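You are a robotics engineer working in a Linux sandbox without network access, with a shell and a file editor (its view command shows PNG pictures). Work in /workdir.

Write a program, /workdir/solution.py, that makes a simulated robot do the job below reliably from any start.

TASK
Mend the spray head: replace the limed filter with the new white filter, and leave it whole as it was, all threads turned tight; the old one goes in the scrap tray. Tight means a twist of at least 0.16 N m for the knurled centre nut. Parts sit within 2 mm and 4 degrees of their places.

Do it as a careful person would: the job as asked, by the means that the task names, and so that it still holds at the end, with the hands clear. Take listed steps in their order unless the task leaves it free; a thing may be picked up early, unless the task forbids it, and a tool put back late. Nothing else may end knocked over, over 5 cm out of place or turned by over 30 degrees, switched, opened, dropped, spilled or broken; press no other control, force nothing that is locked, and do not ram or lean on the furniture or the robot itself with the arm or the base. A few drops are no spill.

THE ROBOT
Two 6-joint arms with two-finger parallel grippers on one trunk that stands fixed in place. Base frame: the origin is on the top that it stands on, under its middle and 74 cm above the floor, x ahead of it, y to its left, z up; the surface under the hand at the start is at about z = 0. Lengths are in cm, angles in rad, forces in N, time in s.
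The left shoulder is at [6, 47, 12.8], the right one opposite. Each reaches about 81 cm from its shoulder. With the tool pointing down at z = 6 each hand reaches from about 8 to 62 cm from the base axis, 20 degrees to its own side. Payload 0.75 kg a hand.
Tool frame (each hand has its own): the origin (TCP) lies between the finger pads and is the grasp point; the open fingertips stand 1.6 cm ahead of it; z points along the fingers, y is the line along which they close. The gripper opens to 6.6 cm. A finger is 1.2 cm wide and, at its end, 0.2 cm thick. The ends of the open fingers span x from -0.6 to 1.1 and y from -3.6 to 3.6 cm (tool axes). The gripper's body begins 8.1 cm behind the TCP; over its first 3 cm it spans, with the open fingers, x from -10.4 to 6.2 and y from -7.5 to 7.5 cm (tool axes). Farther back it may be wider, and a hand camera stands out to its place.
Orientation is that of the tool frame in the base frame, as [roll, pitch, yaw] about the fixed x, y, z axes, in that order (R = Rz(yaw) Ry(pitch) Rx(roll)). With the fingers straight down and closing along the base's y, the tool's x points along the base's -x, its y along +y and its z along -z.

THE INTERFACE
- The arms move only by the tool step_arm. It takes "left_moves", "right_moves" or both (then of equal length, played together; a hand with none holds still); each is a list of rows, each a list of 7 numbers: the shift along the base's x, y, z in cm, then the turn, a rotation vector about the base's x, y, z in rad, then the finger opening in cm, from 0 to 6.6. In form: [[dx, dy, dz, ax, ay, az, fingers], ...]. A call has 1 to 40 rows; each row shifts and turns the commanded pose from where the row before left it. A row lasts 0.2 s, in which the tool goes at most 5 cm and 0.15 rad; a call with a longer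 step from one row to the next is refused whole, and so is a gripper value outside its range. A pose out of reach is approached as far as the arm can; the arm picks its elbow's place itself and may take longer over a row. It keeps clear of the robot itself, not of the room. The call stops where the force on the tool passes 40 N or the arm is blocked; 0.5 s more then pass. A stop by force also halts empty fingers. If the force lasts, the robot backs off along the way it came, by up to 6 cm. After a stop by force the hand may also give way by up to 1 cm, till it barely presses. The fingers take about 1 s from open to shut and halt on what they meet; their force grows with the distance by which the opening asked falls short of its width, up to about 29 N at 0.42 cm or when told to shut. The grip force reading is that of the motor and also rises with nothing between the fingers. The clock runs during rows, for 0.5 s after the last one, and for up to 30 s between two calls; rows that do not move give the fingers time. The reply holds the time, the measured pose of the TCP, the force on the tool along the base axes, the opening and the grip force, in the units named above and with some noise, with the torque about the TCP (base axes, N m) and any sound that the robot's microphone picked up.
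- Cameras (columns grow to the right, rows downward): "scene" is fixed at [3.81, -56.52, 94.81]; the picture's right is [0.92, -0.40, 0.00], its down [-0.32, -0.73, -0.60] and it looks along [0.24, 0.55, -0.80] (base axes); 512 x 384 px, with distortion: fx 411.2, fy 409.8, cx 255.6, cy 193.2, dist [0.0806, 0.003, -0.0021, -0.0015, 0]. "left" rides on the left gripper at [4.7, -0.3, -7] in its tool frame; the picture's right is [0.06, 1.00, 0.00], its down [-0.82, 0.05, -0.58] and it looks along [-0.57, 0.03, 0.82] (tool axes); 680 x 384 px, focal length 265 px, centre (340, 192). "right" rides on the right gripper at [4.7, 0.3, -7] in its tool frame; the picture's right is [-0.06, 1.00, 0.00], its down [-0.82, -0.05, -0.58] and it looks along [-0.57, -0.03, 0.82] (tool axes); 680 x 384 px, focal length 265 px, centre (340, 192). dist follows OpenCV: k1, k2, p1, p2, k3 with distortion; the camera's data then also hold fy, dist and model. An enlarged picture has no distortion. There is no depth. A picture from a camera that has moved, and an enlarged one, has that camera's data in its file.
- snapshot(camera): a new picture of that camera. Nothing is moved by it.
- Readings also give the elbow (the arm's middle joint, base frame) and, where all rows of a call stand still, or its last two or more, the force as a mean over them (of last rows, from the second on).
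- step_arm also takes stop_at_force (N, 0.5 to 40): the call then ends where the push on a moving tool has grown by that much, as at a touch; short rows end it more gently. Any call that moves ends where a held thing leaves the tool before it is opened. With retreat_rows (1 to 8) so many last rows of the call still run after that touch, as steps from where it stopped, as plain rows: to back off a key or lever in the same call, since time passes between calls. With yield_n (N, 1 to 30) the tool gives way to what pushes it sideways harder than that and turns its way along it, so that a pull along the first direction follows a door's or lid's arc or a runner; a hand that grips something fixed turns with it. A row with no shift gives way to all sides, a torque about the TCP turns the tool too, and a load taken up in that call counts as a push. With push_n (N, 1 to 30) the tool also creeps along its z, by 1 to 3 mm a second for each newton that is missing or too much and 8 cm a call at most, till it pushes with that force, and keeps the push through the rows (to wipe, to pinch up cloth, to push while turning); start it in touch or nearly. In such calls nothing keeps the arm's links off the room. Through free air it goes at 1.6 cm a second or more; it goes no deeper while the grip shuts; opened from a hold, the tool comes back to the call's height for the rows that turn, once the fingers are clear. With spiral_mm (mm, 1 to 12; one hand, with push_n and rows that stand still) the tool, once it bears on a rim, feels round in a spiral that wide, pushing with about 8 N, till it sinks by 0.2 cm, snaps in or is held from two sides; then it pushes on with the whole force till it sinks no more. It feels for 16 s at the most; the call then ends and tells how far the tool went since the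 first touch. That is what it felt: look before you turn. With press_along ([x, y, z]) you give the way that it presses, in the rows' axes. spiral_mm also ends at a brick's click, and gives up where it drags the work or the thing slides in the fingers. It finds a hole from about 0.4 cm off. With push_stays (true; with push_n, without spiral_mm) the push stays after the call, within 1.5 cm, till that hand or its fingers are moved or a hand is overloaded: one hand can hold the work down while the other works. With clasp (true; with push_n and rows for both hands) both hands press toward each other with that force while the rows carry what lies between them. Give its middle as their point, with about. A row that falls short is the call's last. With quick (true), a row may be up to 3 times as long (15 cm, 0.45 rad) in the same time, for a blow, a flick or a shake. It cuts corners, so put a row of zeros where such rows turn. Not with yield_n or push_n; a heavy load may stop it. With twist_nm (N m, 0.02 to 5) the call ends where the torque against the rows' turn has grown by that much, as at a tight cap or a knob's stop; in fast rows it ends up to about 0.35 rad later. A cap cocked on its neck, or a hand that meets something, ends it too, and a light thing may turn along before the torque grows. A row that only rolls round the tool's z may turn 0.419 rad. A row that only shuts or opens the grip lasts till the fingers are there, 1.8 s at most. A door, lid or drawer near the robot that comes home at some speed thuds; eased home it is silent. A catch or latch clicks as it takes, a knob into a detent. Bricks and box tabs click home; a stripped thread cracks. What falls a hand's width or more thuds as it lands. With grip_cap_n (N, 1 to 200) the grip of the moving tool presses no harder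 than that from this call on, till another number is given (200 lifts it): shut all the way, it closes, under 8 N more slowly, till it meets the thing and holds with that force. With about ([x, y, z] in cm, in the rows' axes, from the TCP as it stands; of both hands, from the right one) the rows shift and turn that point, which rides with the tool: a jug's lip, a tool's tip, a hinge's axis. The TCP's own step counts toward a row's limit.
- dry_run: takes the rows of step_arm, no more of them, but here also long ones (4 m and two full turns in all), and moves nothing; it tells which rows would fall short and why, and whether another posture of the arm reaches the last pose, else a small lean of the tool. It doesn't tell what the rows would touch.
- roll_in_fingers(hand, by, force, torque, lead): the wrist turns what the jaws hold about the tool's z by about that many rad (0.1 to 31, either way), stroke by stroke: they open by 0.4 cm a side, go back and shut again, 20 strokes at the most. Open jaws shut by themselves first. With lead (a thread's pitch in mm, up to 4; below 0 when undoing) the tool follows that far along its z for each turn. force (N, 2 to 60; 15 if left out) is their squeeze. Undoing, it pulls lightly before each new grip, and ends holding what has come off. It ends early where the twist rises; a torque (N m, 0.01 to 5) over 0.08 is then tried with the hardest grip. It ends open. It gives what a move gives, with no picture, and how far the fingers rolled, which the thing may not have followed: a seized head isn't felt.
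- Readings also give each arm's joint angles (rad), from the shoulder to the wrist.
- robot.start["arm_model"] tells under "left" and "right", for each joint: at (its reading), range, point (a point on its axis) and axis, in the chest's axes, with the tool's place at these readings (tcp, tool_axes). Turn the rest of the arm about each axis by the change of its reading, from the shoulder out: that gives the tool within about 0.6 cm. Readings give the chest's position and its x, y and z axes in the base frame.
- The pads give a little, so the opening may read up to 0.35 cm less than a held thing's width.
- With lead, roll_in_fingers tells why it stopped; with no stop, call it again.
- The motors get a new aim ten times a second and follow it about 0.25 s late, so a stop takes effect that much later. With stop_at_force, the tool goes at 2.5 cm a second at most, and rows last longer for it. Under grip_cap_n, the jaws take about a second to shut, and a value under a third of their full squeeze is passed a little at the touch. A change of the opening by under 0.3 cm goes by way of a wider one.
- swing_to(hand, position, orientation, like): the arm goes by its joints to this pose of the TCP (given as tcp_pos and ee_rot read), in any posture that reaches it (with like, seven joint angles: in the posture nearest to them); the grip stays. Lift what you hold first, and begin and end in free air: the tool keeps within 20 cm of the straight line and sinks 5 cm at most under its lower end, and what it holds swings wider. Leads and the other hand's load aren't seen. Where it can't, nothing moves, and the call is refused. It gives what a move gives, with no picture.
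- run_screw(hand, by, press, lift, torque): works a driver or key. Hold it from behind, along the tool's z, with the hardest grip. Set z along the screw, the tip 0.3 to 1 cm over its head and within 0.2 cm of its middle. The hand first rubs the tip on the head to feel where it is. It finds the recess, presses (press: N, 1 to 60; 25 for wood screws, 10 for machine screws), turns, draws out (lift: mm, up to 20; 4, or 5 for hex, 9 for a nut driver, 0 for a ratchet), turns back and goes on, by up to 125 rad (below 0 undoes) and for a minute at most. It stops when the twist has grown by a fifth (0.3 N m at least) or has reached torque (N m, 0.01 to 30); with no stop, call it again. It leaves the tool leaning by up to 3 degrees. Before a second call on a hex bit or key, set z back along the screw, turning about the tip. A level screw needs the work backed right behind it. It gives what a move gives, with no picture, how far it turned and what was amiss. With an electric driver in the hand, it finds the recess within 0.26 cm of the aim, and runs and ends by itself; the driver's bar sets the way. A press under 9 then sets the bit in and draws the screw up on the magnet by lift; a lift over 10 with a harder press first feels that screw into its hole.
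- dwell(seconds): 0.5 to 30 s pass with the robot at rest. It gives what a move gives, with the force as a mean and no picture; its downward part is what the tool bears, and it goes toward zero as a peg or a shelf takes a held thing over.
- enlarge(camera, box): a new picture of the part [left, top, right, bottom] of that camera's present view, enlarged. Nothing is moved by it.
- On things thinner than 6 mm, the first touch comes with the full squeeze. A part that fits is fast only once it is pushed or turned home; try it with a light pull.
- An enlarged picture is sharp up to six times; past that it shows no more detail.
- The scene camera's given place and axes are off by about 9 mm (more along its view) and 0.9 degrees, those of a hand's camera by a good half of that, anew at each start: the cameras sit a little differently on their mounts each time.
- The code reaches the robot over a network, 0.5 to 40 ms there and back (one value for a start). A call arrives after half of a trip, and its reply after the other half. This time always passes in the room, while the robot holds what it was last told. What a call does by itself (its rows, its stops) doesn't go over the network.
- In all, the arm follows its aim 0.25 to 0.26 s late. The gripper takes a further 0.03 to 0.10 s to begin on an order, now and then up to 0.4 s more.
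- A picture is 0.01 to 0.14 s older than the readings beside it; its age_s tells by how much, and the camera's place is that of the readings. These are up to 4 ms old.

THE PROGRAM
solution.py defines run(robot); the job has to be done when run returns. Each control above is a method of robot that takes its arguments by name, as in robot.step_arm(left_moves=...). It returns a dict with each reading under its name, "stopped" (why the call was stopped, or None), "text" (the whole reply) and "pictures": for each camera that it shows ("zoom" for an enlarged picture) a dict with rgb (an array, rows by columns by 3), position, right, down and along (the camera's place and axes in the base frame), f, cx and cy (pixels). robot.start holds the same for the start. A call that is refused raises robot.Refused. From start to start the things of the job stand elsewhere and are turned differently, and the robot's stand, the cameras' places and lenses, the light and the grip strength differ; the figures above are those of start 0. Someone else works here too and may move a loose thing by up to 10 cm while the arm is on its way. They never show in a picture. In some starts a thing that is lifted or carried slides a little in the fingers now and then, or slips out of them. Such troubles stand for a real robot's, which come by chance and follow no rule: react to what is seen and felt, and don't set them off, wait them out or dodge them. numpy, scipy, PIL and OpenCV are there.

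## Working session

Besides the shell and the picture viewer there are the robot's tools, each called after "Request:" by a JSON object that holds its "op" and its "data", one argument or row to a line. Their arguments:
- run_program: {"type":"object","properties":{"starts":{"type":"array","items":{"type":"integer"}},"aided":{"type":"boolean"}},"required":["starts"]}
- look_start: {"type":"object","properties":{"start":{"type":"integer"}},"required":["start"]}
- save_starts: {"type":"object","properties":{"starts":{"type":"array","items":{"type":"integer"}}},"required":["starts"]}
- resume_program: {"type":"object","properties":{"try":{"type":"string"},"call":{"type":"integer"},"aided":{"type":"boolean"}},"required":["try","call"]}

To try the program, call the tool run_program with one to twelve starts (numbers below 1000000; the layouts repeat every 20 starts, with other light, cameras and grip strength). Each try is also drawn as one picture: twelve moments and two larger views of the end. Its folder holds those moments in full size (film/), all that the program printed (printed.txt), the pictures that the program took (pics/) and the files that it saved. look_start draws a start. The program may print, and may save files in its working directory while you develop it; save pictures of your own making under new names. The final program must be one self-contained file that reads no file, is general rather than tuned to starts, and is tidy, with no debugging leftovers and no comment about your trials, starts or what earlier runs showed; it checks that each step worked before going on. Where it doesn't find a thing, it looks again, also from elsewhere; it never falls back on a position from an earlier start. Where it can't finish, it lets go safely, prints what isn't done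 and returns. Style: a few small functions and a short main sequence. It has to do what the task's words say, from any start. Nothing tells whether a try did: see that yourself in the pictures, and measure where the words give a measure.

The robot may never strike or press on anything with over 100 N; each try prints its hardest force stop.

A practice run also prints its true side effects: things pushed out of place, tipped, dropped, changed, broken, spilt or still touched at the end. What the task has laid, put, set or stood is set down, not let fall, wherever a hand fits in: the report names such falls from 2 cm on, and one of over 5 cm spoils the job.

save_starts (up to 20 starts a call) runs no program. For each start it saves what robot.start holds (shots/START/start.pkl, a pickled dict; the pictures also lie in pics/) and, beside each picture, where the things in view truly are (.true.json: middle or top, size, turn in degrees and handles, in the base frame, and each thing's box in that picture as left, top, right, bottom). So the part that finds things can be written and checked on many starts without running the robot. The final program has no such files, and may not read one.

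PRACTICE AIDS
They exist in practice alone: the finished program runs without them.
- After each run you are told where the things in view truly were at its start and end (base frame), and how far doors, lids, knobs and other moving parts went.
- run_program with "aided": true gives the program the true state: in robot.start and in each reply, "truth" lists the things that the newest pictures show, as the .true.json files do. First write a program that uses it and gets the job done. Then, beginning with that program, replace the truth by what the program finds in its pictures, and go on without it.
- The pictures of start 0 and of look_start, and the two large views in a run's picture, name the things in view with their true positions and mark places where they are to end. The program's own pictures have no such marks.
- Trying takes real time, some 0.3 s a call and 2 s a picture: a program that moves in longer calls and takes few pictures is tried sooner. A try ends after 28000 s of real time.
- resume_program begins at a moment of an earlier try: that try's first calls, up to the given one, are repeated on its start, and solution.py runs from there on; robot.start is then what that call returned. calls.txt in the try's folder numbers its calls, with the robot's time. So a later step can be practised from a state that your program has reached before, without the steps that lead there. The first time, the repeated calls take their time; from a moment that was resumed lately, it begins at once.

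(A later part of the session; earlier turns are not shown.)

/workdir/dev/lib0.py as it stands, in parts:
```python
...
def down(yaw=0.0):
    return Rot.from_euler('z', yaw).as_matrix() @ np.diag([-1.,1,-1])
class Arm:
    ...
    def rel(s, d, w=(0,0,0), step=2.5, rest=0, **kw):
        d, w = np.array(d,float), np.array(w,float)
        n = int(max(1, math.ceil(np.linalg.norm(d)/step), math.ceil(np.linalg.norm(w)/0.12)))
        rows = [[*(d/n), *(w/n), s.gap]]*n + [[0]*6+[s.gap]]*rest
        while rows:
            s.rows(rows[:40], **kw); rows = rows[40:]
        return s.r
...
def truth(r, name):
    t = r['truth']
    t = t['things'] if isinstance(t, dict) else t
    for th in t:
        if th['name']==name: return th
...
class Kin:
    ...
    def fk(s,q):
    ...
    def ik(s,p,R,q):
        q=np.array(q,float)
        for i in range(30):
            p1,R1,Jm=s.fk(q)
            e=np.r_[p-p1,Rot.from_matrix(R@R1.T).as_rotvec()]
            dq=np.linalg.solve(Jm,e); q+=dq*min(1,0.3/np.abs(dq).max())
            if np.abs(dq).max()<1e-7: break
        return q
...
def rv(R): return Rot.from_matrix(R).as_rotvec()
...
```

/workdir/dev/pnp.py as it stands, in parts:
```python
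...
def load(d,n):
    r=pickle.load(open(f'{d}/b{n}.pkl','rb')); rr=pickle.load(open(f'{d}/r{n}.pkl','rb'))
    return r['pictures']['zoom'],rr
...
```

```bash
cd /workdir; cut -c1-200 runs/004_start16/printed.txt; python3 - <<'EOF'
import pickle
s=pickle.load(open('shots/0/start.pkl','rb'))
print(s['arm_model'])
print([k for k in s])
EOF
```

```text
start t 0.0 perr [0. 0. 0.] lag mrad [0. 0. 0. 0. 0. 0.] qread-qm [-0.2  0.3 -0.8  1.1  0.6 -0.5] F [-0.3, 0.8, -0.5] [-0.01, 0.0, -0.02]
moved t 1.6 perr [-0.03  0.14  0.68] lag mrad [  1.4  11.3   7.2   0.  -10.2   0.9] qread-qm [-1.8 -1.1  0.7  1.3 -0.5 -1.6] F [0.0, -1.1, 2.0] [0.14, 0.07, -0.01]
dwell t 2.6 perr [-0.07  0.13  0.55] lag mrad [ 1.3 10.8  3.5 -1.6 -7.2 -1.2] qread-qm [ 0.   0.5  1.  -0.3 -3.5 -1.6] F [0.0, -0.5, 0.8] [0.14, 0.08, 0.04]
dwell t 3.6 perr [-0.08  0.13  0.52] lag mrad [ 1.1 11.   2.2 -1.6 -6.2  0.6] qread-qm [-0.2  0.6  0.8 -0.3 -2.5  0.2] F [-1.0, -0.6, 1.5] [0.12, 0.05, -0.03]
dwell t 4.6 perr [-0.09  0.13  0.5 ] lag mrad [ 0.9 11.2  1.3 -1.6 -5.4  0.4] qread-qm [-0.4  0.8 -0.1 -0.3 -1.8 -0. ] F [-0.3, 0.3, 1.6] [0.13, 0.03, -0.01]
dwell t 5.6 perr [-0.1   0.12  0.46] lag mrad [-0.   9.9  1.7 -0.4 -6.2 -0.6] qread-qm [-1.3 -0.4  0.2  0.9 -2.5 -1. ] F [-0.8, 0.6, 1.0] [0.13, 0.04, -0.02]
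j0 0.03 t 6.3 perr [-0.099  0.129  0.41 ] lag mrad [-0.3  9.5  0.6  0.3 -5.4 -5.7] qread-qm [-0.6 -0.8  1.1 -0.4 -1.8  0.9] F [1.7, -0.4, 2.5] [0.08, 0.09, 0.0]
      dw t 7.8 perr [-0.129  0.129  0.36 ] lag mrad [-0.9 10.  -1.8  0.3 -3.6 -6.3] qread-qm [ 0.8  1.7  0.7 -0.4  0.1  0.3] F [1.3, -1.2, 2.9] [0.08, 0.09, 0.02]
j0 0 t 8.6 perr [-0.25  0.04  0.37] lag mrad [-4.   9.7 -1.  -0.5 -4.6 -4.6] qread-qm [-0.3  1.4  1.5  0.8 -2.  -0. ] F [0.0, -1.4, 2.6] [0.14, 0.1, -0.01]
      dw t 10.1 perr [-0.22  0.11  0.24] lag mrad [-2.2  8.9 -4.2 -1.  -3.4 -3.8] qread-qm [ 0.5  0.5  1.3  0.3 -0.7  0.8] F [0.8, -2.6, 2.4] [0.16, 0.12, 0.01]
j0 -0.03 t 11.0 perr [-0.299  0.022  0.06 ] lag mrad [ -5.1   9.9 -11.6  -0.6   5.8  -2.6] qread-qm [-0.4  1.5 -0.   0.8 -0.6 -1.1] F [1.9, -3.3, 3.4] [0.11, 0.14, 0.0]
      dw t 12.6 perr [-0.259  0.072  0.03 ] lag mrad [ -3.6  10.3 -13.2  -0.5   6.9  -3.1] qread-qm [-0.8  2.  -1.6  0.8  0.6 -1.5] F [0.2, -1.4, 1.4] [0.09, 0.07, 0.0]
j0 0 t 13.4 perr [-0.19  0.13  0.05] lag mrad [ -3.1   8.5 -10.    2.8   2.8  -6.9] qread-qm [ 0.6  0.1  2.5  0.1 -3.5 -0.3] F [1.4, -1.5, 1.8] [0.07, -0.02, 0.03]
      dw t 14.9 perr [-0.22  0.12  0.03] lag mrad [ -2.8   9.6 -12.2   0.7   5.1  -4.5] qread-qm [-0.1  1.2  0.4 -0.  -1.3  2.1] F [-0.3, -0.4, 0.9] [-0.01, -0.07, 0.06]
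j1 0.03 t 15.8 perr [-0.25   0.167  0.351] lag mrad [ -4.   17.9 -13.2   3.2   5.7  -7.7] qread-qm [-0.3 -0.4 -0.6  0.5 -0.6 -1.2] F [-0.9, -0.8, 1.5] [0.13, 0.06, 0.0]
      dw t 17.4 perr [-0.25   0.127  0.251] lag mrad [ -2.6  14.5 -11.8  -0.8   4.8  -6.1] qread-qm [ 0.1  0.2  0.7 -1.5 -1.5  0.5] F [-0.4, 0.6, 1.7] [0.1, 0.04, 0.02]
j1 0 t 18.1 perr [-0.13 -0.03 -0.99] lag mrad [ -3.4 -15.1 -12.3   0.8   6.1  -6.9] qread-qm [-0.6  0.5  0.3  2.1 -2.2 -0.3] F [1.4, -2.4, 0.2] [0.03, 0.0, 0.01]
      dw t 19.6 perr [-0.13 -0.03 -0.96] lag mrad [ -2.8 -14.  -12.9  -0.4   7.2  -6.3] qread-qm [-0.1 -0.3 -0.3  1.  -1.2  0.3] F [1.5, -2.3, -0.4] [0.03, -0.02, 0.0]
j1 -0.03 t 20.5 perr [-0.088 -0.096 -1.315] lag mrad [ -2.6 -22.6 -12.9  -1.    6.7  -6.2] qread-qm [ 0.1  0.1 -0.4  0.3 -1.6  0.4] F [0.3, -0.7, -1.9] [-0.1, -0.02, 0.01]
      dw t 22.1 perr [-0.068 -0.116 -1.245] lag mrad [ -2.8 -21.5 -12.1  -0.5   7.6  -6.3] qread-qm [-0.   1.2  0.5 -1.2 -0.7  0.3] F [0.9, -1.5, -1.9] [-0.13, -0.05, 0.0]
j1 0 t 22.8 perr [-0.13  0.12  0.  ] lag mrad [ -1.1   7.7 -10.6   0.7   5.4  -4.7] qread-qm [-0.4 -0.7  1.  -0.  -1.  -0.1] F [0.0, 0.7, 1.9] [0.14, 0.08, 0.02]
      dw t 24.3 perr [-0.11  0.12 -0.01] lag mrad [ -0.1   8.3 -11.8  -0.5   7.5  -3.7] qread-qm [ 0.6 -0.  -0.3 -1.2 -0.8  0.9] F [-1.5, 0.5, 0.8] [0.14, 0.09, 0.02]
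j2 0.03 t 25.3 perr [0.029 0.059 0.189] lag mrad [ 0.2  8.3 -5.   2.5  6.6 -3.5] qread-qm [ 0.9  1.   0.6 -0.2 -1.8  1.1] F [0.6, -0.1, 0.6] [-0.1, -0.05, -0.03]
      dw t 26.9 perr [-0.001  0.089  0.179] lag mrad [-0.   7.3 -3.9  2.7  3.  -3.7] qread-qm [ 0.7 -0.1  1.6  0.  -1.4  0.9] F [-0.5, 1.2, -0.4] [-0.13, -0.08, -0.01]
j2 0 t 27.6 perr [-0.21  0.33 -0.26] lag mrad [ -0.4   8.4 -20.2   2.3   5.4  -4.1] qread-qm [ 0.3  1.  -0.7 -0.4  1.   0.4] F [-4.9, 4.0, -2.4] [0.03, -0.01, -0.02]
      dw t 29.1 perr [-0.14  0.25 -0.14] lag mrad [ -0.1   7.5 -15.    2.2   4.6  -3.8] qread-qm [ 0.6  0.1 -0.4 -0.5  0.3  0.7] F [-3.1, 3.3, -2.0] [0.01, -0.01, -0.01]
j2 -0.03 t 30.0 perr [-0.253  0.399 -0.378] lag mrad [ -0.6   8.4 -24.    3.1   4.9  -6.3] qread-qm [ 0.1  1.1 -0.5  0.4  0.5 -1.7] F [-2.9, 2.8, -2.7] [0.08, 0.07, -0.01]
      dw t 31.6 perr [-0.233  0.359 -0.338] lag mrad [ -0.2   8.1 -22.2   1.9   5.   -5.8] qread-qm [ 0.5  0.7 -0.7 -0.8  0.7 -1.2] F [-2.1, 3.0, -2.0] [0.14, 0.07, -0.01]
j2 0 t 32.3 perr [-0.05  0.11  0.05] lag mrad [ 0.1  7.8 -9.   1.1  6.5 -4.5] qread-qm [ 0.8  0.4  0.5 -1.6  0.2  0. ] F [1.6, -2.7, 2.9] [0.09, 0.15, 0.01]
      dw t 33.8 perr [-0.07  0.13 -0.02] lag mrad [ -0.6   7.5 -11.    2.3   7.1  -5.3] qread-qm [ 0.2  0.1  0.6 -0.4 -1.2 -0.7] F [1.5, -2.9, 3.1] [0.1, 0.12, 0.02]
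j3 0.03 t 34.7 perr [-0.062  0.15  -0.059] lag mrad [ -0.3   6.4 -10.7   2.6   5.9  -4.4] qread-qm [ 0.4 -1.   0.9 -0.1 -2.4  0.2] F [-0.9, 0.8, -0.5] [-0.07, -0.11, 0.01]
      dw t 36.2 perr [-0.082  0.15  -0.059] lag mrad [ -0.1   7.9 -12.8   1.4   8.1  -5.1] qread-qm [ 0.6  0.5 -1.3 -1.3  1.8 -0.5] F [-0.1, 0.9, -0.4] [-0.07, -0.09, 0.04]
j3 0 t 37.0 perr [-0.18  0.11 -0.04] lag mrad [ -0.1   7.8 -12.1  -3.8   5.9  -1.4] qread-qm [ 0.7  0.4 -0.5 -1.5 -0.4  0.1] F [1.3, 0.0, -0.1] [-0.02, 0.0, 0.0]
      dw t 38.5 perr [-0.17  0.12 -0.05] lag mrad [ -0.3   6.8 -11.   -2.6   4.3  -1.7] qread-qm [ 0.4 -0.6  0.6 -0.3 -2.  -0.2] F [-0.1, -0.2, 0.7] [-0.06, 0.05, -0.01]
j3 -0.03 t 39.4 perr [-0.168  0.111 -0.039] lag mrad [ -0.6   7.3 -11.4  -2.2   5.3  -3.1] qread-qm [ 0.1 -0.   0.2  1.1 -1.  -1.5] F [-1.0, 1.7, -0.8] [-0.1, -0.02, -0.02]
      dw t 40.9 perr [-0.118  0.141 -0.029] lag mrad [-0.1  6.5 -9.9 -0.2  3.7 -2.8] qread-qm [ 0.6 -0.9  1.7 -0.9 -2.6  0.8] F [-0.3, 1.8, -1.7] [-0.13, -0.01, 0.0]
j3 0 t 41.6 perr [-0.11  0.18 -0.02] lag mrad [-0.4  6.7 -9.9  1.8  2.5 -2.1] qread-qm [ 0.4 -0.6  1.6 -0.9 -1.8  1.5] F [-2.0, 2.6, -1.9] [-0.09, -0.09, 0.01]
      dw t 43.1 perr [-0.12  0.17  0.  ] lag mrad [-0.   6.8 -9.4  0.4  2.1 -1.6] qread-qm [ 0.7 -0.5  0.2 -0.3 -2.2  1.9] F [-2.6, 1.9, -1.0] [-0.09, -0.14, 0.0]
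j4 0.03 t 44.1 perr [-0.01   0.001 -0.009] lag mrad [ -0.1   7.3 -10.2  -0.3  13.2  -1.6] qread-qm [ 0.7 -0.  -0.6 -1.  -0.1  0. ] F [0.2, -0.5, -0.5] [-0.12, -0.12, 0.03]
      dw t 45.7 perr [-0.04   0.041 -0.009] lag mrad [ 0.1  7.1 -9.9 -0.7 10.4 -1.3] qread-qm [ 0.9 -0.3 -0.4 -1.3  0.   2.3] F [1.4, 0.9, 0.8] [-0.14, -0.08, -0.01]
j4 0 t 46.4 perr [-0.23  0.28 -0.02] lag mrad [-0.4  6.7 -9.9 -0.1 -5.1 -1.9] qread-qm [ 0.4 -0.6 -0.4 -0.8 -1.4  1.6] F [-1.6, 2.2, -1.1] [0.15, 0.1, 0.0]
      dw t 47.9 perr [-0.21  0.25  0.01] lag mrad [-0.2  7.1 -9.4 -0.5 -3.8 -1.8] qread-qm [ 0.5  1.7  0.2 -1.1 -0.1  1.8] F [-3.0, 3.4, -1.6] [0.1, 0.05, 0.0]
j4 -0.03 t 48.9 perr [-0.26   0.329  0.031] lag mrad [ -0.6   5.9  -6.9   0.7 -11.6  -2.1] qread-qm [ 0.2  0.5  0.7 -0.  -1.9  1.5] F [-3.2, 4.6, -2.0] [0.1, 0.15, -0.04]
      dw t 50.4 perr [-0.24   0.289  0.071] lag mrad [ -0.6   6.   -5.7   0.3 -10.6  -2.1] qread-qm [ 0.2  0.6 -0.1 -0.4 -1.   1.5] F [-2.8, 3.7, -1.3] [0.13, 0.11, -0.07]
j4 0 t 51.1 perr [0.   0.03 0.07] lag mrad [-0.5  5.  -4.5  1.9  5.4 -2.1] qread-qm [ 0.3 -0.4  1.  -0.8 -0.9  1.4] F [-0.2, 0.4, -0.4] [-0.14, -0.11, -0.01]
      dw t 52.6 perr [-0.02  0.05  0.06] lag mrad [-0.6  5.9 -6.2  1.9  6.1 -2.2] qread-qm [ 0.2  0.6 -0.6 -0.8 -0.2  1.3] F [-0.3, 0.1, 1.4] [-0.08, -0.1, 0.01]
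j5 0.03 t 53.5 perr [-0.03  0.05  0.06] lag mrad [ 0.4  4.9 -4.8 -0.5  4.   7.8] qread-qm [ 1.1 -0.4  0.8  0.8 -2.4  0.4] F [0.4, -1.3, -0.2] [-0.05, -0.1, -0.02]
      dw t 55.0 perr [-0.03  0.07  0.03] lag mrad [ 0.7  5.4 -6.5 -0.5  5.1  8.1] qread-qm [ 1.4  0.1  1.1  0.8 -1.2  0.7] F [0.1, -1.0, 1.5] [-0.02, -0.1, -0.01]
j5 0 t 55.8 perr [-0.02  0.06  0.02] lag mrad [ 0.7  4.9 -6.1 -0.5  5.3 -7.8] qread-qm [-0.5 -0.5  1.4  0.8 -1.1  0.8] F [2.5, -2.6, 2.3] [0.14, 0.09, 0.02]
      dw t 57.3 perr [-0.05  0.08  0.  ] lag mrad [ 0.5  6.  -8.3 -0.5  6.4 -8.1] qread-qm [-0.8  0.7 -0.8  0.8  0.  -1.5] F [2.0, -2.9, 2.1] [0.15, 0.09, 0.02]
j5 -0.03 t 58.2 perr [-0.05  0.09 -0.01] lag mrad [ 0.7  6.3 -8.9 -0.7  6.7 -2.7] qread-qm [-0.6  0.9  0.6  0.6 -1.6  0.9] F [1.1, -0.8, 1.5] [0.05, 0.06, 0.02]
      dw t 59.8 perr [-0.05  0.1  -0.02] lag mrad [ 0.8  6.5 -9.6 -0.7  7.2 -2.5] qread-qm [-0.5  1.2 -0.1  0.6 -1.2  1. ] F [1.3, -1.5, 2.5] [0.06, 0.04, 0.0]
j5 0 t 60.5 perr [-0.05  0.1  -0.03] lag mrad [  0.8   6.5 -10.   -0.6   7.5   4.4] qread-qm [-0.5  1.2 -0.4  0.7 -0.8  1. ] F [1.4, -1.3, 0.5] [0.09, 0.08, -0.02]
      dw t 62.0 perr [-0.06  0.1  -0.05] lag mrad [  0.6   6.7 -10.9  -0.6   8.2   4.2] qread-qm [-0.7  1.3 -1.3  0.7 -0.1  0.8] F [1.6, -1.5, 1.1] [0.11, 0.04, -0.04]
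{'left': {'at': [0.17209, -0.02059, 0.0, 1.40028, -0.00209, 1.77151, 0.17157], 'range': [[-3.05433, 3.05433], [-1.81514, 1.22173], [0.0, 0.0], [0.03491, 3.10669], [-3.05433, 3.05433], [-1.8326, 2.19911], [-3.05433, 3.05433]], 'point': [[6.0, 47.0, -4.8], [6.0, 47.0, 0.0], [6.0, 47.0, 0.0], [11.26, 46.09, 30.12], [30.6, 42.72, 33.92], [40.28, 41.04, 35.82], [40.18, 41.08, 25.34]], 'axis': [[0.0, 0.0, -1.0], [0.1712, 0.9852, 0.0], [0.0, 0.0, 0.0], [0.1712, 0.9852, 0.0], [-0.9673, 0.1681, -0.1899], [0.1708, 0.9853, 0.0021], [0.0092, -0.0037, 1.0]], 'slides': [False, False, False, False, False, False, False], 'tcp': [40.1, 41.12, 15.84], 'tool_axes': [[-1.0, -0.0007, 0.0084], [-0.0007, 1.0, 0.0037], [-0.0084, 0.0037, -1.0]]}, 'right': {'at': [0.00122, -0.33475, 0.0, 1.58336, -0.00192, 1.90049, -0.00157], 'range': [[-3.05433, 3.05433], [-1.81514, 1.22173], [0.0, 0.0], [0.03491, 3.10669], [-3.05433, 3.05433], [-1.8326, 2.19911], [-3.05433, 3.05433]], 'point': [[6.0, -47.0, -4.8], [6.0, -47.0, 0.0], [6.0, -47.0, 0.0], [1.77, -47.0, 30.29], [20.74, -46.98, 36.63], [30.23, -46.97, 39.79], [30.15, -46.99, 29.32]], 'axis': [[0.0, 0.0, 1.0], [-0.0011, 1.0, 0.0], [0.0, 0.0, 0.0], [-0.0011, 1.0, 0.0], [0.9486, 0.0011, 0.3166], [-0.0005, 1.0, -0.0018], [-0.0076, -0.0018, -1.0]], 'slides': [False, False, False, False, False, False, False], 'tcp': [30.08, -47.01, 19.82], 'tool_axes': [[-1.0, -0.0013, 0.0068], [-0.0013, 1.0, -0.0018], [-0.0068, -0.0018, -1.0]]}}
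['stopped', 'text', 'time_s', 'left_tcp_pos', 'left_ee_rot', 'left_contact_force', 'left_wrist_torque', 'left_finger_gap', 'left_gripper_force', 'left_joint angles', 'left_elbow', 'right_tcp_pos', 'right_ee_rot', 'right_contact_force', 'right_wrist_torque', 'right_finger_gap', 'right_gripper_force', 'right_joint angles', 'right_elbow', 'chest position', 'chest axes', 'pictures', 'arm_model']
```

```bash
cd /workdir; cat > dev/e11.py <<'EOF'
class Arm4(Arm3):
    TOL=np.array([.7,.7,1,2,1.5,3])*1e-3
    def __init__(s,robot,hand):
        super().__init__(robot,hand)
        s.edge=np.array([[-2,-16,-15,-2,-8,-6],[2,14,0,2,8,6]])*1e-3
    def q(s): return np.array(s.r[s.hand+'_joint angles'])[s.K.J]
    def aim(s,p,R,rest=0,**kw):
        s.rel(p-s.cp,rv(R@s.cR.T),rest=rest,**kw)
    def servo(s,p,R,rest=0,learn=True,step=2.5):
        goal=s.K.ik(p,R,s.q()); now=s.K.ik(s.p,s.R,s.q()); need=goal-now
        up,dn=need>s.TOL,need<-s.TOL
        lag=np.where(up,s.edge[1],np.where(dn,s.edge[0],s.edge.mean(0)-need))
        s.aim(*s.K.fk(goal+lag)[:2],rest=rest,step=step)
        new=s.K.ik(s.p,s.R,s.q()); seen=s.K.ik(s.cp,s.cR,s.q())-new
        if learn and np.abs(need).max()<.12:
            s.edge[1]=np.where(up,seen,s.edge[1]); s.edge[0]=np.where(dn,seen,s.edge[0])
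        print('   err',s.p-p,np.degrees(rv(s.R@R.T)).round(2),'need',np.round(need*1e3).astype(int),'left',np.round((goal-new)*1e3,1),'lag',np.round(seen*1e3).astype(int),'F',s.r[s.hand+'_contact_force'])
def run(robot):
    L = Arm4(robot,'left'); rng=np.random.default_rng(1)
    h = np.array(truth(robot.start,'spray rose')['centre'])*[1,1,0]
    for k in range(3):
        R=down(rng.uniform(-.8,.3)); c=h+[*rng.uniform(-1,1,2),0] if k!=1 else h+[-8,12,-12]
        print('target',k)
        for i in range(4): L.servo(c+[0,0,21],R)
        print('descend')
        for z in np.arange(20.5,17.4,-.5): L.servo(c+[0,0,z],R)
        print('rise')
        for z in np.arange(18,20.1,.5): L.servo(c+[0,0,z],R)
        print('lateral')
        for d in ([.2,0],[.2,0],[0,0],[0,0],[0,.2],[0,.2],[0,0],[0,0]): L.servo(c+[*d,20],R)
        L.servo(c*[1,1,0]+[0,0,22],R)
EOF
cat dev/lib0.py dev/e11.py > solution.py
```

```text
(no output)
```

Request:
{"op": "run_program", "data": {
  "starts": [16,3],
  "aided": true
}}

```text
start 16: the program ran to its end; ended at 60 s after 75 calls; force stops 0; side effects: none; picture: runs/015_start16/film.png
truly, at the start (base frame, cm): white filter middle [28.2, -4.9, 1.3], turned 21.0 degrees; chrome shell middle [30.8, 14.0, 9.3], turned -90.0 degrees; spray rose middle [30.8, 14.0, 11.1], turned -90.0 degrees; knurled centre nut middle [30.8, 14.0, 12.5], turned -90.0 degrees; scrap tray top [24.7, -20.1, 0.4], turned -86.0 degrees; scrap tray middle [24.7, -20.1, 1.5], turned -86.0 degrees; leaflet middle [54.2, 17.6, 13.3], turned -74.0 degrees
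truly, at the end (base frame, cm): white filter middle [28.2, -4.9, 1.3], turned 21.0 degrees; chrome shell middle [30.8, 14.0, 9.3], turned -90.0 degrees; spray rose middle [30.8, 14.0, 11.1], turned -90.0 degrees; knurled centre nut middle [30.8, 14.0, 12.5], turned -90.0 degrees; scrap tray top [24.7, -20.1, 0.4], turned -86.0 degrees; leaflet middle [54.2, 17.6, 13.3], turned -74.0 degrees; scrap tray middle [24.7, -20.1, 1.5], turned -86.0 degrees
 3] F [5.1, -5.5, 1.4]
   err [-0.067 -0.075 -0.03 ] [-0.08  0.04 -0.44] need [  3   4  13  -1 -16   0] left [-1.7 -0.3 -0.6 -1.4  1.6  6.1] lag [ 5 14 -2 -7 -3  2] F [-0.5, -1.0, 2.4]
rise
   err [-0.007 -0.155 -0.14 ] [-0.26 -0.06 -0.09] need [ -2  -2 -15  -1  18   6] left [-1.5 -1.7 -2.4 -1.9  8.4  0.3] lag [ -1 -21 -18  -8   4   4] F [1.8, -1.3, -2.6]
   err [-0.087 -0.065  0.09 ] [-0.18  0.09 -0.03] need [ -2  -3 -17  -2  24   0] left [-1.1  1.4  1.1 -3.2 -0.9 -0.2] lag [ -2 -20 -16  -9   3  -5] F [0.3, -0.1, -4.6]
   err [-0.067  0.075 -0.1  ] [ 0.13  0.19 -0.03] need [ -1   0 -14  -3  15   0] left [ 0.4  0.5 -4.  -1.3 -0.3  1.1] lag [ -1  -2 -21 -10   3  -3] F [-2.1, 1.9, -3.0]
   err [ 0.003 -0.115  0.16 ] [-0.34  0.04 -0.49] need [  0  -1 -19  -1  16   1] left [ 0.4  0.   5.3 -4.2 -1.1  9.2] lag [  2 -20 -15 -11   2   4] F [0.2, -0.9, -3.0]
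   err [ 0.013 -0.025  0.02 ] [-0.24 -0.01 -0.21] need [  0  -1 -10  -4  15   9] left [ 1.   1.4 -1.2 -2.3  3.2  4.8] lag [  2 -19 -16 -13   5   8] F [0.3, 0.1, -4.2]
lateral
   err [0.163 0.065 0.07 ] [ 0.02  0.12 -0.21] need [-3  6 -7 -2  5  1] left [ 4.8 -2.6  5.9 -1.4 -4.8  8.5] lag [  4  12 -11 -14   0   6] F [-4.1, 5.0, -2.7]
   err [ 0.053 -0.045  0.03 ] [0.16 0.11 0.31] need [ 5 -3  6 -1 -5  8] left [ 0.3 -4.6  7.3  0.1 -6.1 -5.1] lag [  5 -23   5  -8  -9   3] F [3.0, -3.2, -0.7]
   err [-0.057 -0.025  0.09 ] [-0.18 -0.17  0.02] need [ 4 -9 13  0 -8 -1] left [-1.7  3.6 -1.8  0.4  2.6 -2.1] lag [  3 -20   3  -9  -6  -5] F [4.4, -5.7, 1.8]
   err [-0.057  0.005  0.1  ] [-0.1  -0.14 -0.21] need [-2  4 -2  0  3 -2] left [-1.5  3.4 -1.3  1.   0.8  2. ] lag [  2  15 -12  -9   1   0] F [-2.4, 3.2, -1.4]
   err [-0.157 -0.005 -0.23 ] [ 0.41  0.12 -0.15] need [-5 -2  6  1 -1 -1] left [-4.5 -2.1 -4.9  2.8 -0.  -2.1] lag [ -2 -22  -2  -8  -1  -5] F [4.3, -5.7, 2.5]
   err [-0.037  0.025 -0.06 ] [-0.03  0.02 -0.15] need [-5 -2 -5  3  0 -2] left [-0.1  1.5 -4.  -0.5  2.8  2.5] lag [ -3 -20 -16  -6   0   0] F [-0.5, -0.1, -2.4]
   err [ 0.103  0.025 -0.1  ] [-0.08 -0.09 -0.15] need [  3   7 -11  -1   5   6] left [ 2.2 -0.2 -3.   0.4  5.3  4.8] lag [  5  15 -19  -9   6   8] F [-3.3, 4.4, -2.0]
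   err [ 0.103 -0.005  0.   ] [ 0.19 -0.09  0.42] need [ 2  0 -3  0  5  5] left [ 0.4 -3.4  4.6  3.2 -2.8 -7.2] lag [  6  -6 -14  -7   3   1] F [-2.2, 2.1, -3.2]
   err [-0.007 -0.005 -0.08 ] [-0.08  0.04 -0.49] need [  0  -4 -61   3  63  -7] left [ 0.5  0.5 -3.4 -1.4  3.5  9.1] lag [  2 -20 -18  -7   7  -3] F [-1.2, 0.7, -3.7]

start 3: the program ran to its end; ended at 61 s after 75 calls; force stops 0; side effects: none; picture: runs/015_start3/film.png
truly, at the start (base frame, cm): white filter middle [11.1, 3.9, 1.3], turned -155.0 degrees; chrome shell middle [20.8, 4.0, 9.3], turned -90.0 degrees; spray rose middle [20.8, 4.0, 11.1], turned -90.0 degrees; knurled centre nut middle [20.8, 4.0, 12.5], turned -90.0 degrees; scrap tray top [21.1, -19.4, 0.4], turned 19.0 degrees; leaflet middle [41.6, 3.9, 13.3], turned -90.0 degrees; scrap tray middle [21.1, -19.4, 1.5], turned 19.0 degrees
truly, at the end (base frame, cm): white filter middle [11.1, 3.9, 1.3], turned -155.0 degrees; chrome shell middle [20.8, 4.0, 9.3], turned -90.0 degrees; spray rose middle [20.8, 4.0, 11.1], turned -90.0 degrees; knurled centre nut middle [20.8, 4.0, 12.5], turned -90.0 degrees; scrap tray top [21.1, -19.4, 0.4], turned 19.0 degrees; leaflet middle [41.6, 3.9, 13.3], turned -90.0 degrees; scrap tray middle [21.1, -19.4, 1.5], turned 19.0 degrees
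1   2] F [-0.3, -0.1, 1.7]
   err [-0.137 -0.095  0.13 ] [-0.29  0.27 -0.03] need [ -1  -5  20   0 -21   2] left [-0.9  1.   2.8 -6.1 -0.6  0.1] lag [  2 -19  -5  -6  -2   0] F [3.0, -8.6, 2.7]
rise
   err [0.033 0.025 0.08 ] [-0.13 -0.19 -0.03] need [ -1   0 -12  -6  16   0] left [-0.2  3.  -1.8  2.4  2.1  0.3] lag [  0   4 -19  -9   6   2] F [-2.2, 4.3, -2.5]
   err [-0.417 -0.085 -0.07 ] [-0.24  1.01 -0.03] need [  0   2 -17   2  18   0] left [ -1.3   0.6  -3.4 -18.1   1.   -0.1] lag [  1  22 -22  -8   7   1] F [-2.3, 5.9, -2.2]
   err [-0.007 -0.025  0.19 ] [-0.18  0.09 -0.03] need [ -1   0 -19 -18  17   0] left [ 0.8  1.2  4.6 -2.6 -3.2  1.5] lag [  1   3 -18 -12   4   3] F [-1.7, 4.3, -3.0]
   err [ 0.023 -0.075 -0.17 ] [ 0.29 -0.14 -0.09] need [  1   1 -12  -3  13   1] left [-1.8 -5.9  3.2  4.  -1.2 -0.2] lag [  3  16 -14  -8   2   0] F [-1.7, 6.6, -3.1]
   err [ 0.003 -0.015 -0.01 ] [ 0.34 -0.04 -0.04] need [ -2  -6 -14   4  16   0] left [-1.2 -4.6  6.6  2.6 -7.3 -0.5] lag [  0 -24  -8  -5  -5   1] F [0.9, -3.0, -0.5]
lateral
   err [-0.047  0.015  0.22 ] [-0.16 -0.11  0.08] need [-5 -2  3  3 -6 -5] left [-1.3  3.4  2.2  1.  -2.4 -2.7] lag [ -2 -20  -3  -4  -4  -3] F [1.7, -6.2, 1.9]
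   err [0.083 0.035 0.1  ] [-0.31 -0.17  0.08] need [-1  3  2  1 -2 -3] left [ 1.6  4.7 -3.7  0.9  5.1  0.2] lag [ 0 21 -6 -6  1  3] F [1.2, -2.8, 1.6]
   err [ 0.063 -0.065 -0.02 ] [-0.31 -0.17 -0.04] need [6 2 0 1 4 4] left [ 0.4  1.5 -2.9  1.   7.5  1.1] lag [  3  23 -10  -6   3   4] F [-0.2, -1.6, 2.8]
   err [ 0.053 -0.045 -0.11 ] [-0.16 -0.11 -0.03] need [ 0  1 -3  1  7  1] left [ 0.4  0.2 -4.   1.   7.   1. ] lag [  2  23 -12  -6  10   1] F [-0.1, 1.6, 0.8]
   err [0.003 0.035 0.17 ] [-0.02 -0.12 -0.03] need [-1 -7  7  1  4  0] left [-0.5  1.9  2.9  1.8 -3.8  0.1] lag [ -1 -19  -4  -5   6   1] F [2.1, -7.2, 1.7]
   err [-0.047  0.135 -0.05 ] [ 0.24  0.01 -0.03] need [ 0  2  3  2 -4  0] left [-0.5  2.4 -5.2  1.2 -1.1  0.1] lag [ 1 25 -9 -7  0  1] F [0.6, -1.1, 3.2]
   err [-0.097  0.095 -0.47 ] [ 0.62  0.14 -0.09] need [  1   9 -16   1   2   2] left [ -1.9  -3.6 -10.3   1.2   2.9  -0.2] lag [  2  22 -22  -6   9  -1] F [-2.1, 7.1, -3.4]
   err [ 0.003 -0.045  0.01 ] [0.24 0.01 0.02] need [ -2  -4 -10   1   3   0] left [-0.8 -4.6  7.3  1.1 -6.6 -1.1] lag [ -1 -23 -15  -6   2   0] F [0.1, -0.6, -3.1]
   err [ 0.053 -0.015  0.04 ] [-0.07 -0.09  0.19] need [ -1  -1 -65   1  62  -1] left [ 0.5 -0.1  1.4  1.1  0.3 -2.8] lag [ -1 -23 -13  -6   3  -1] F [-0.4, 0.3, -3.8]
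```

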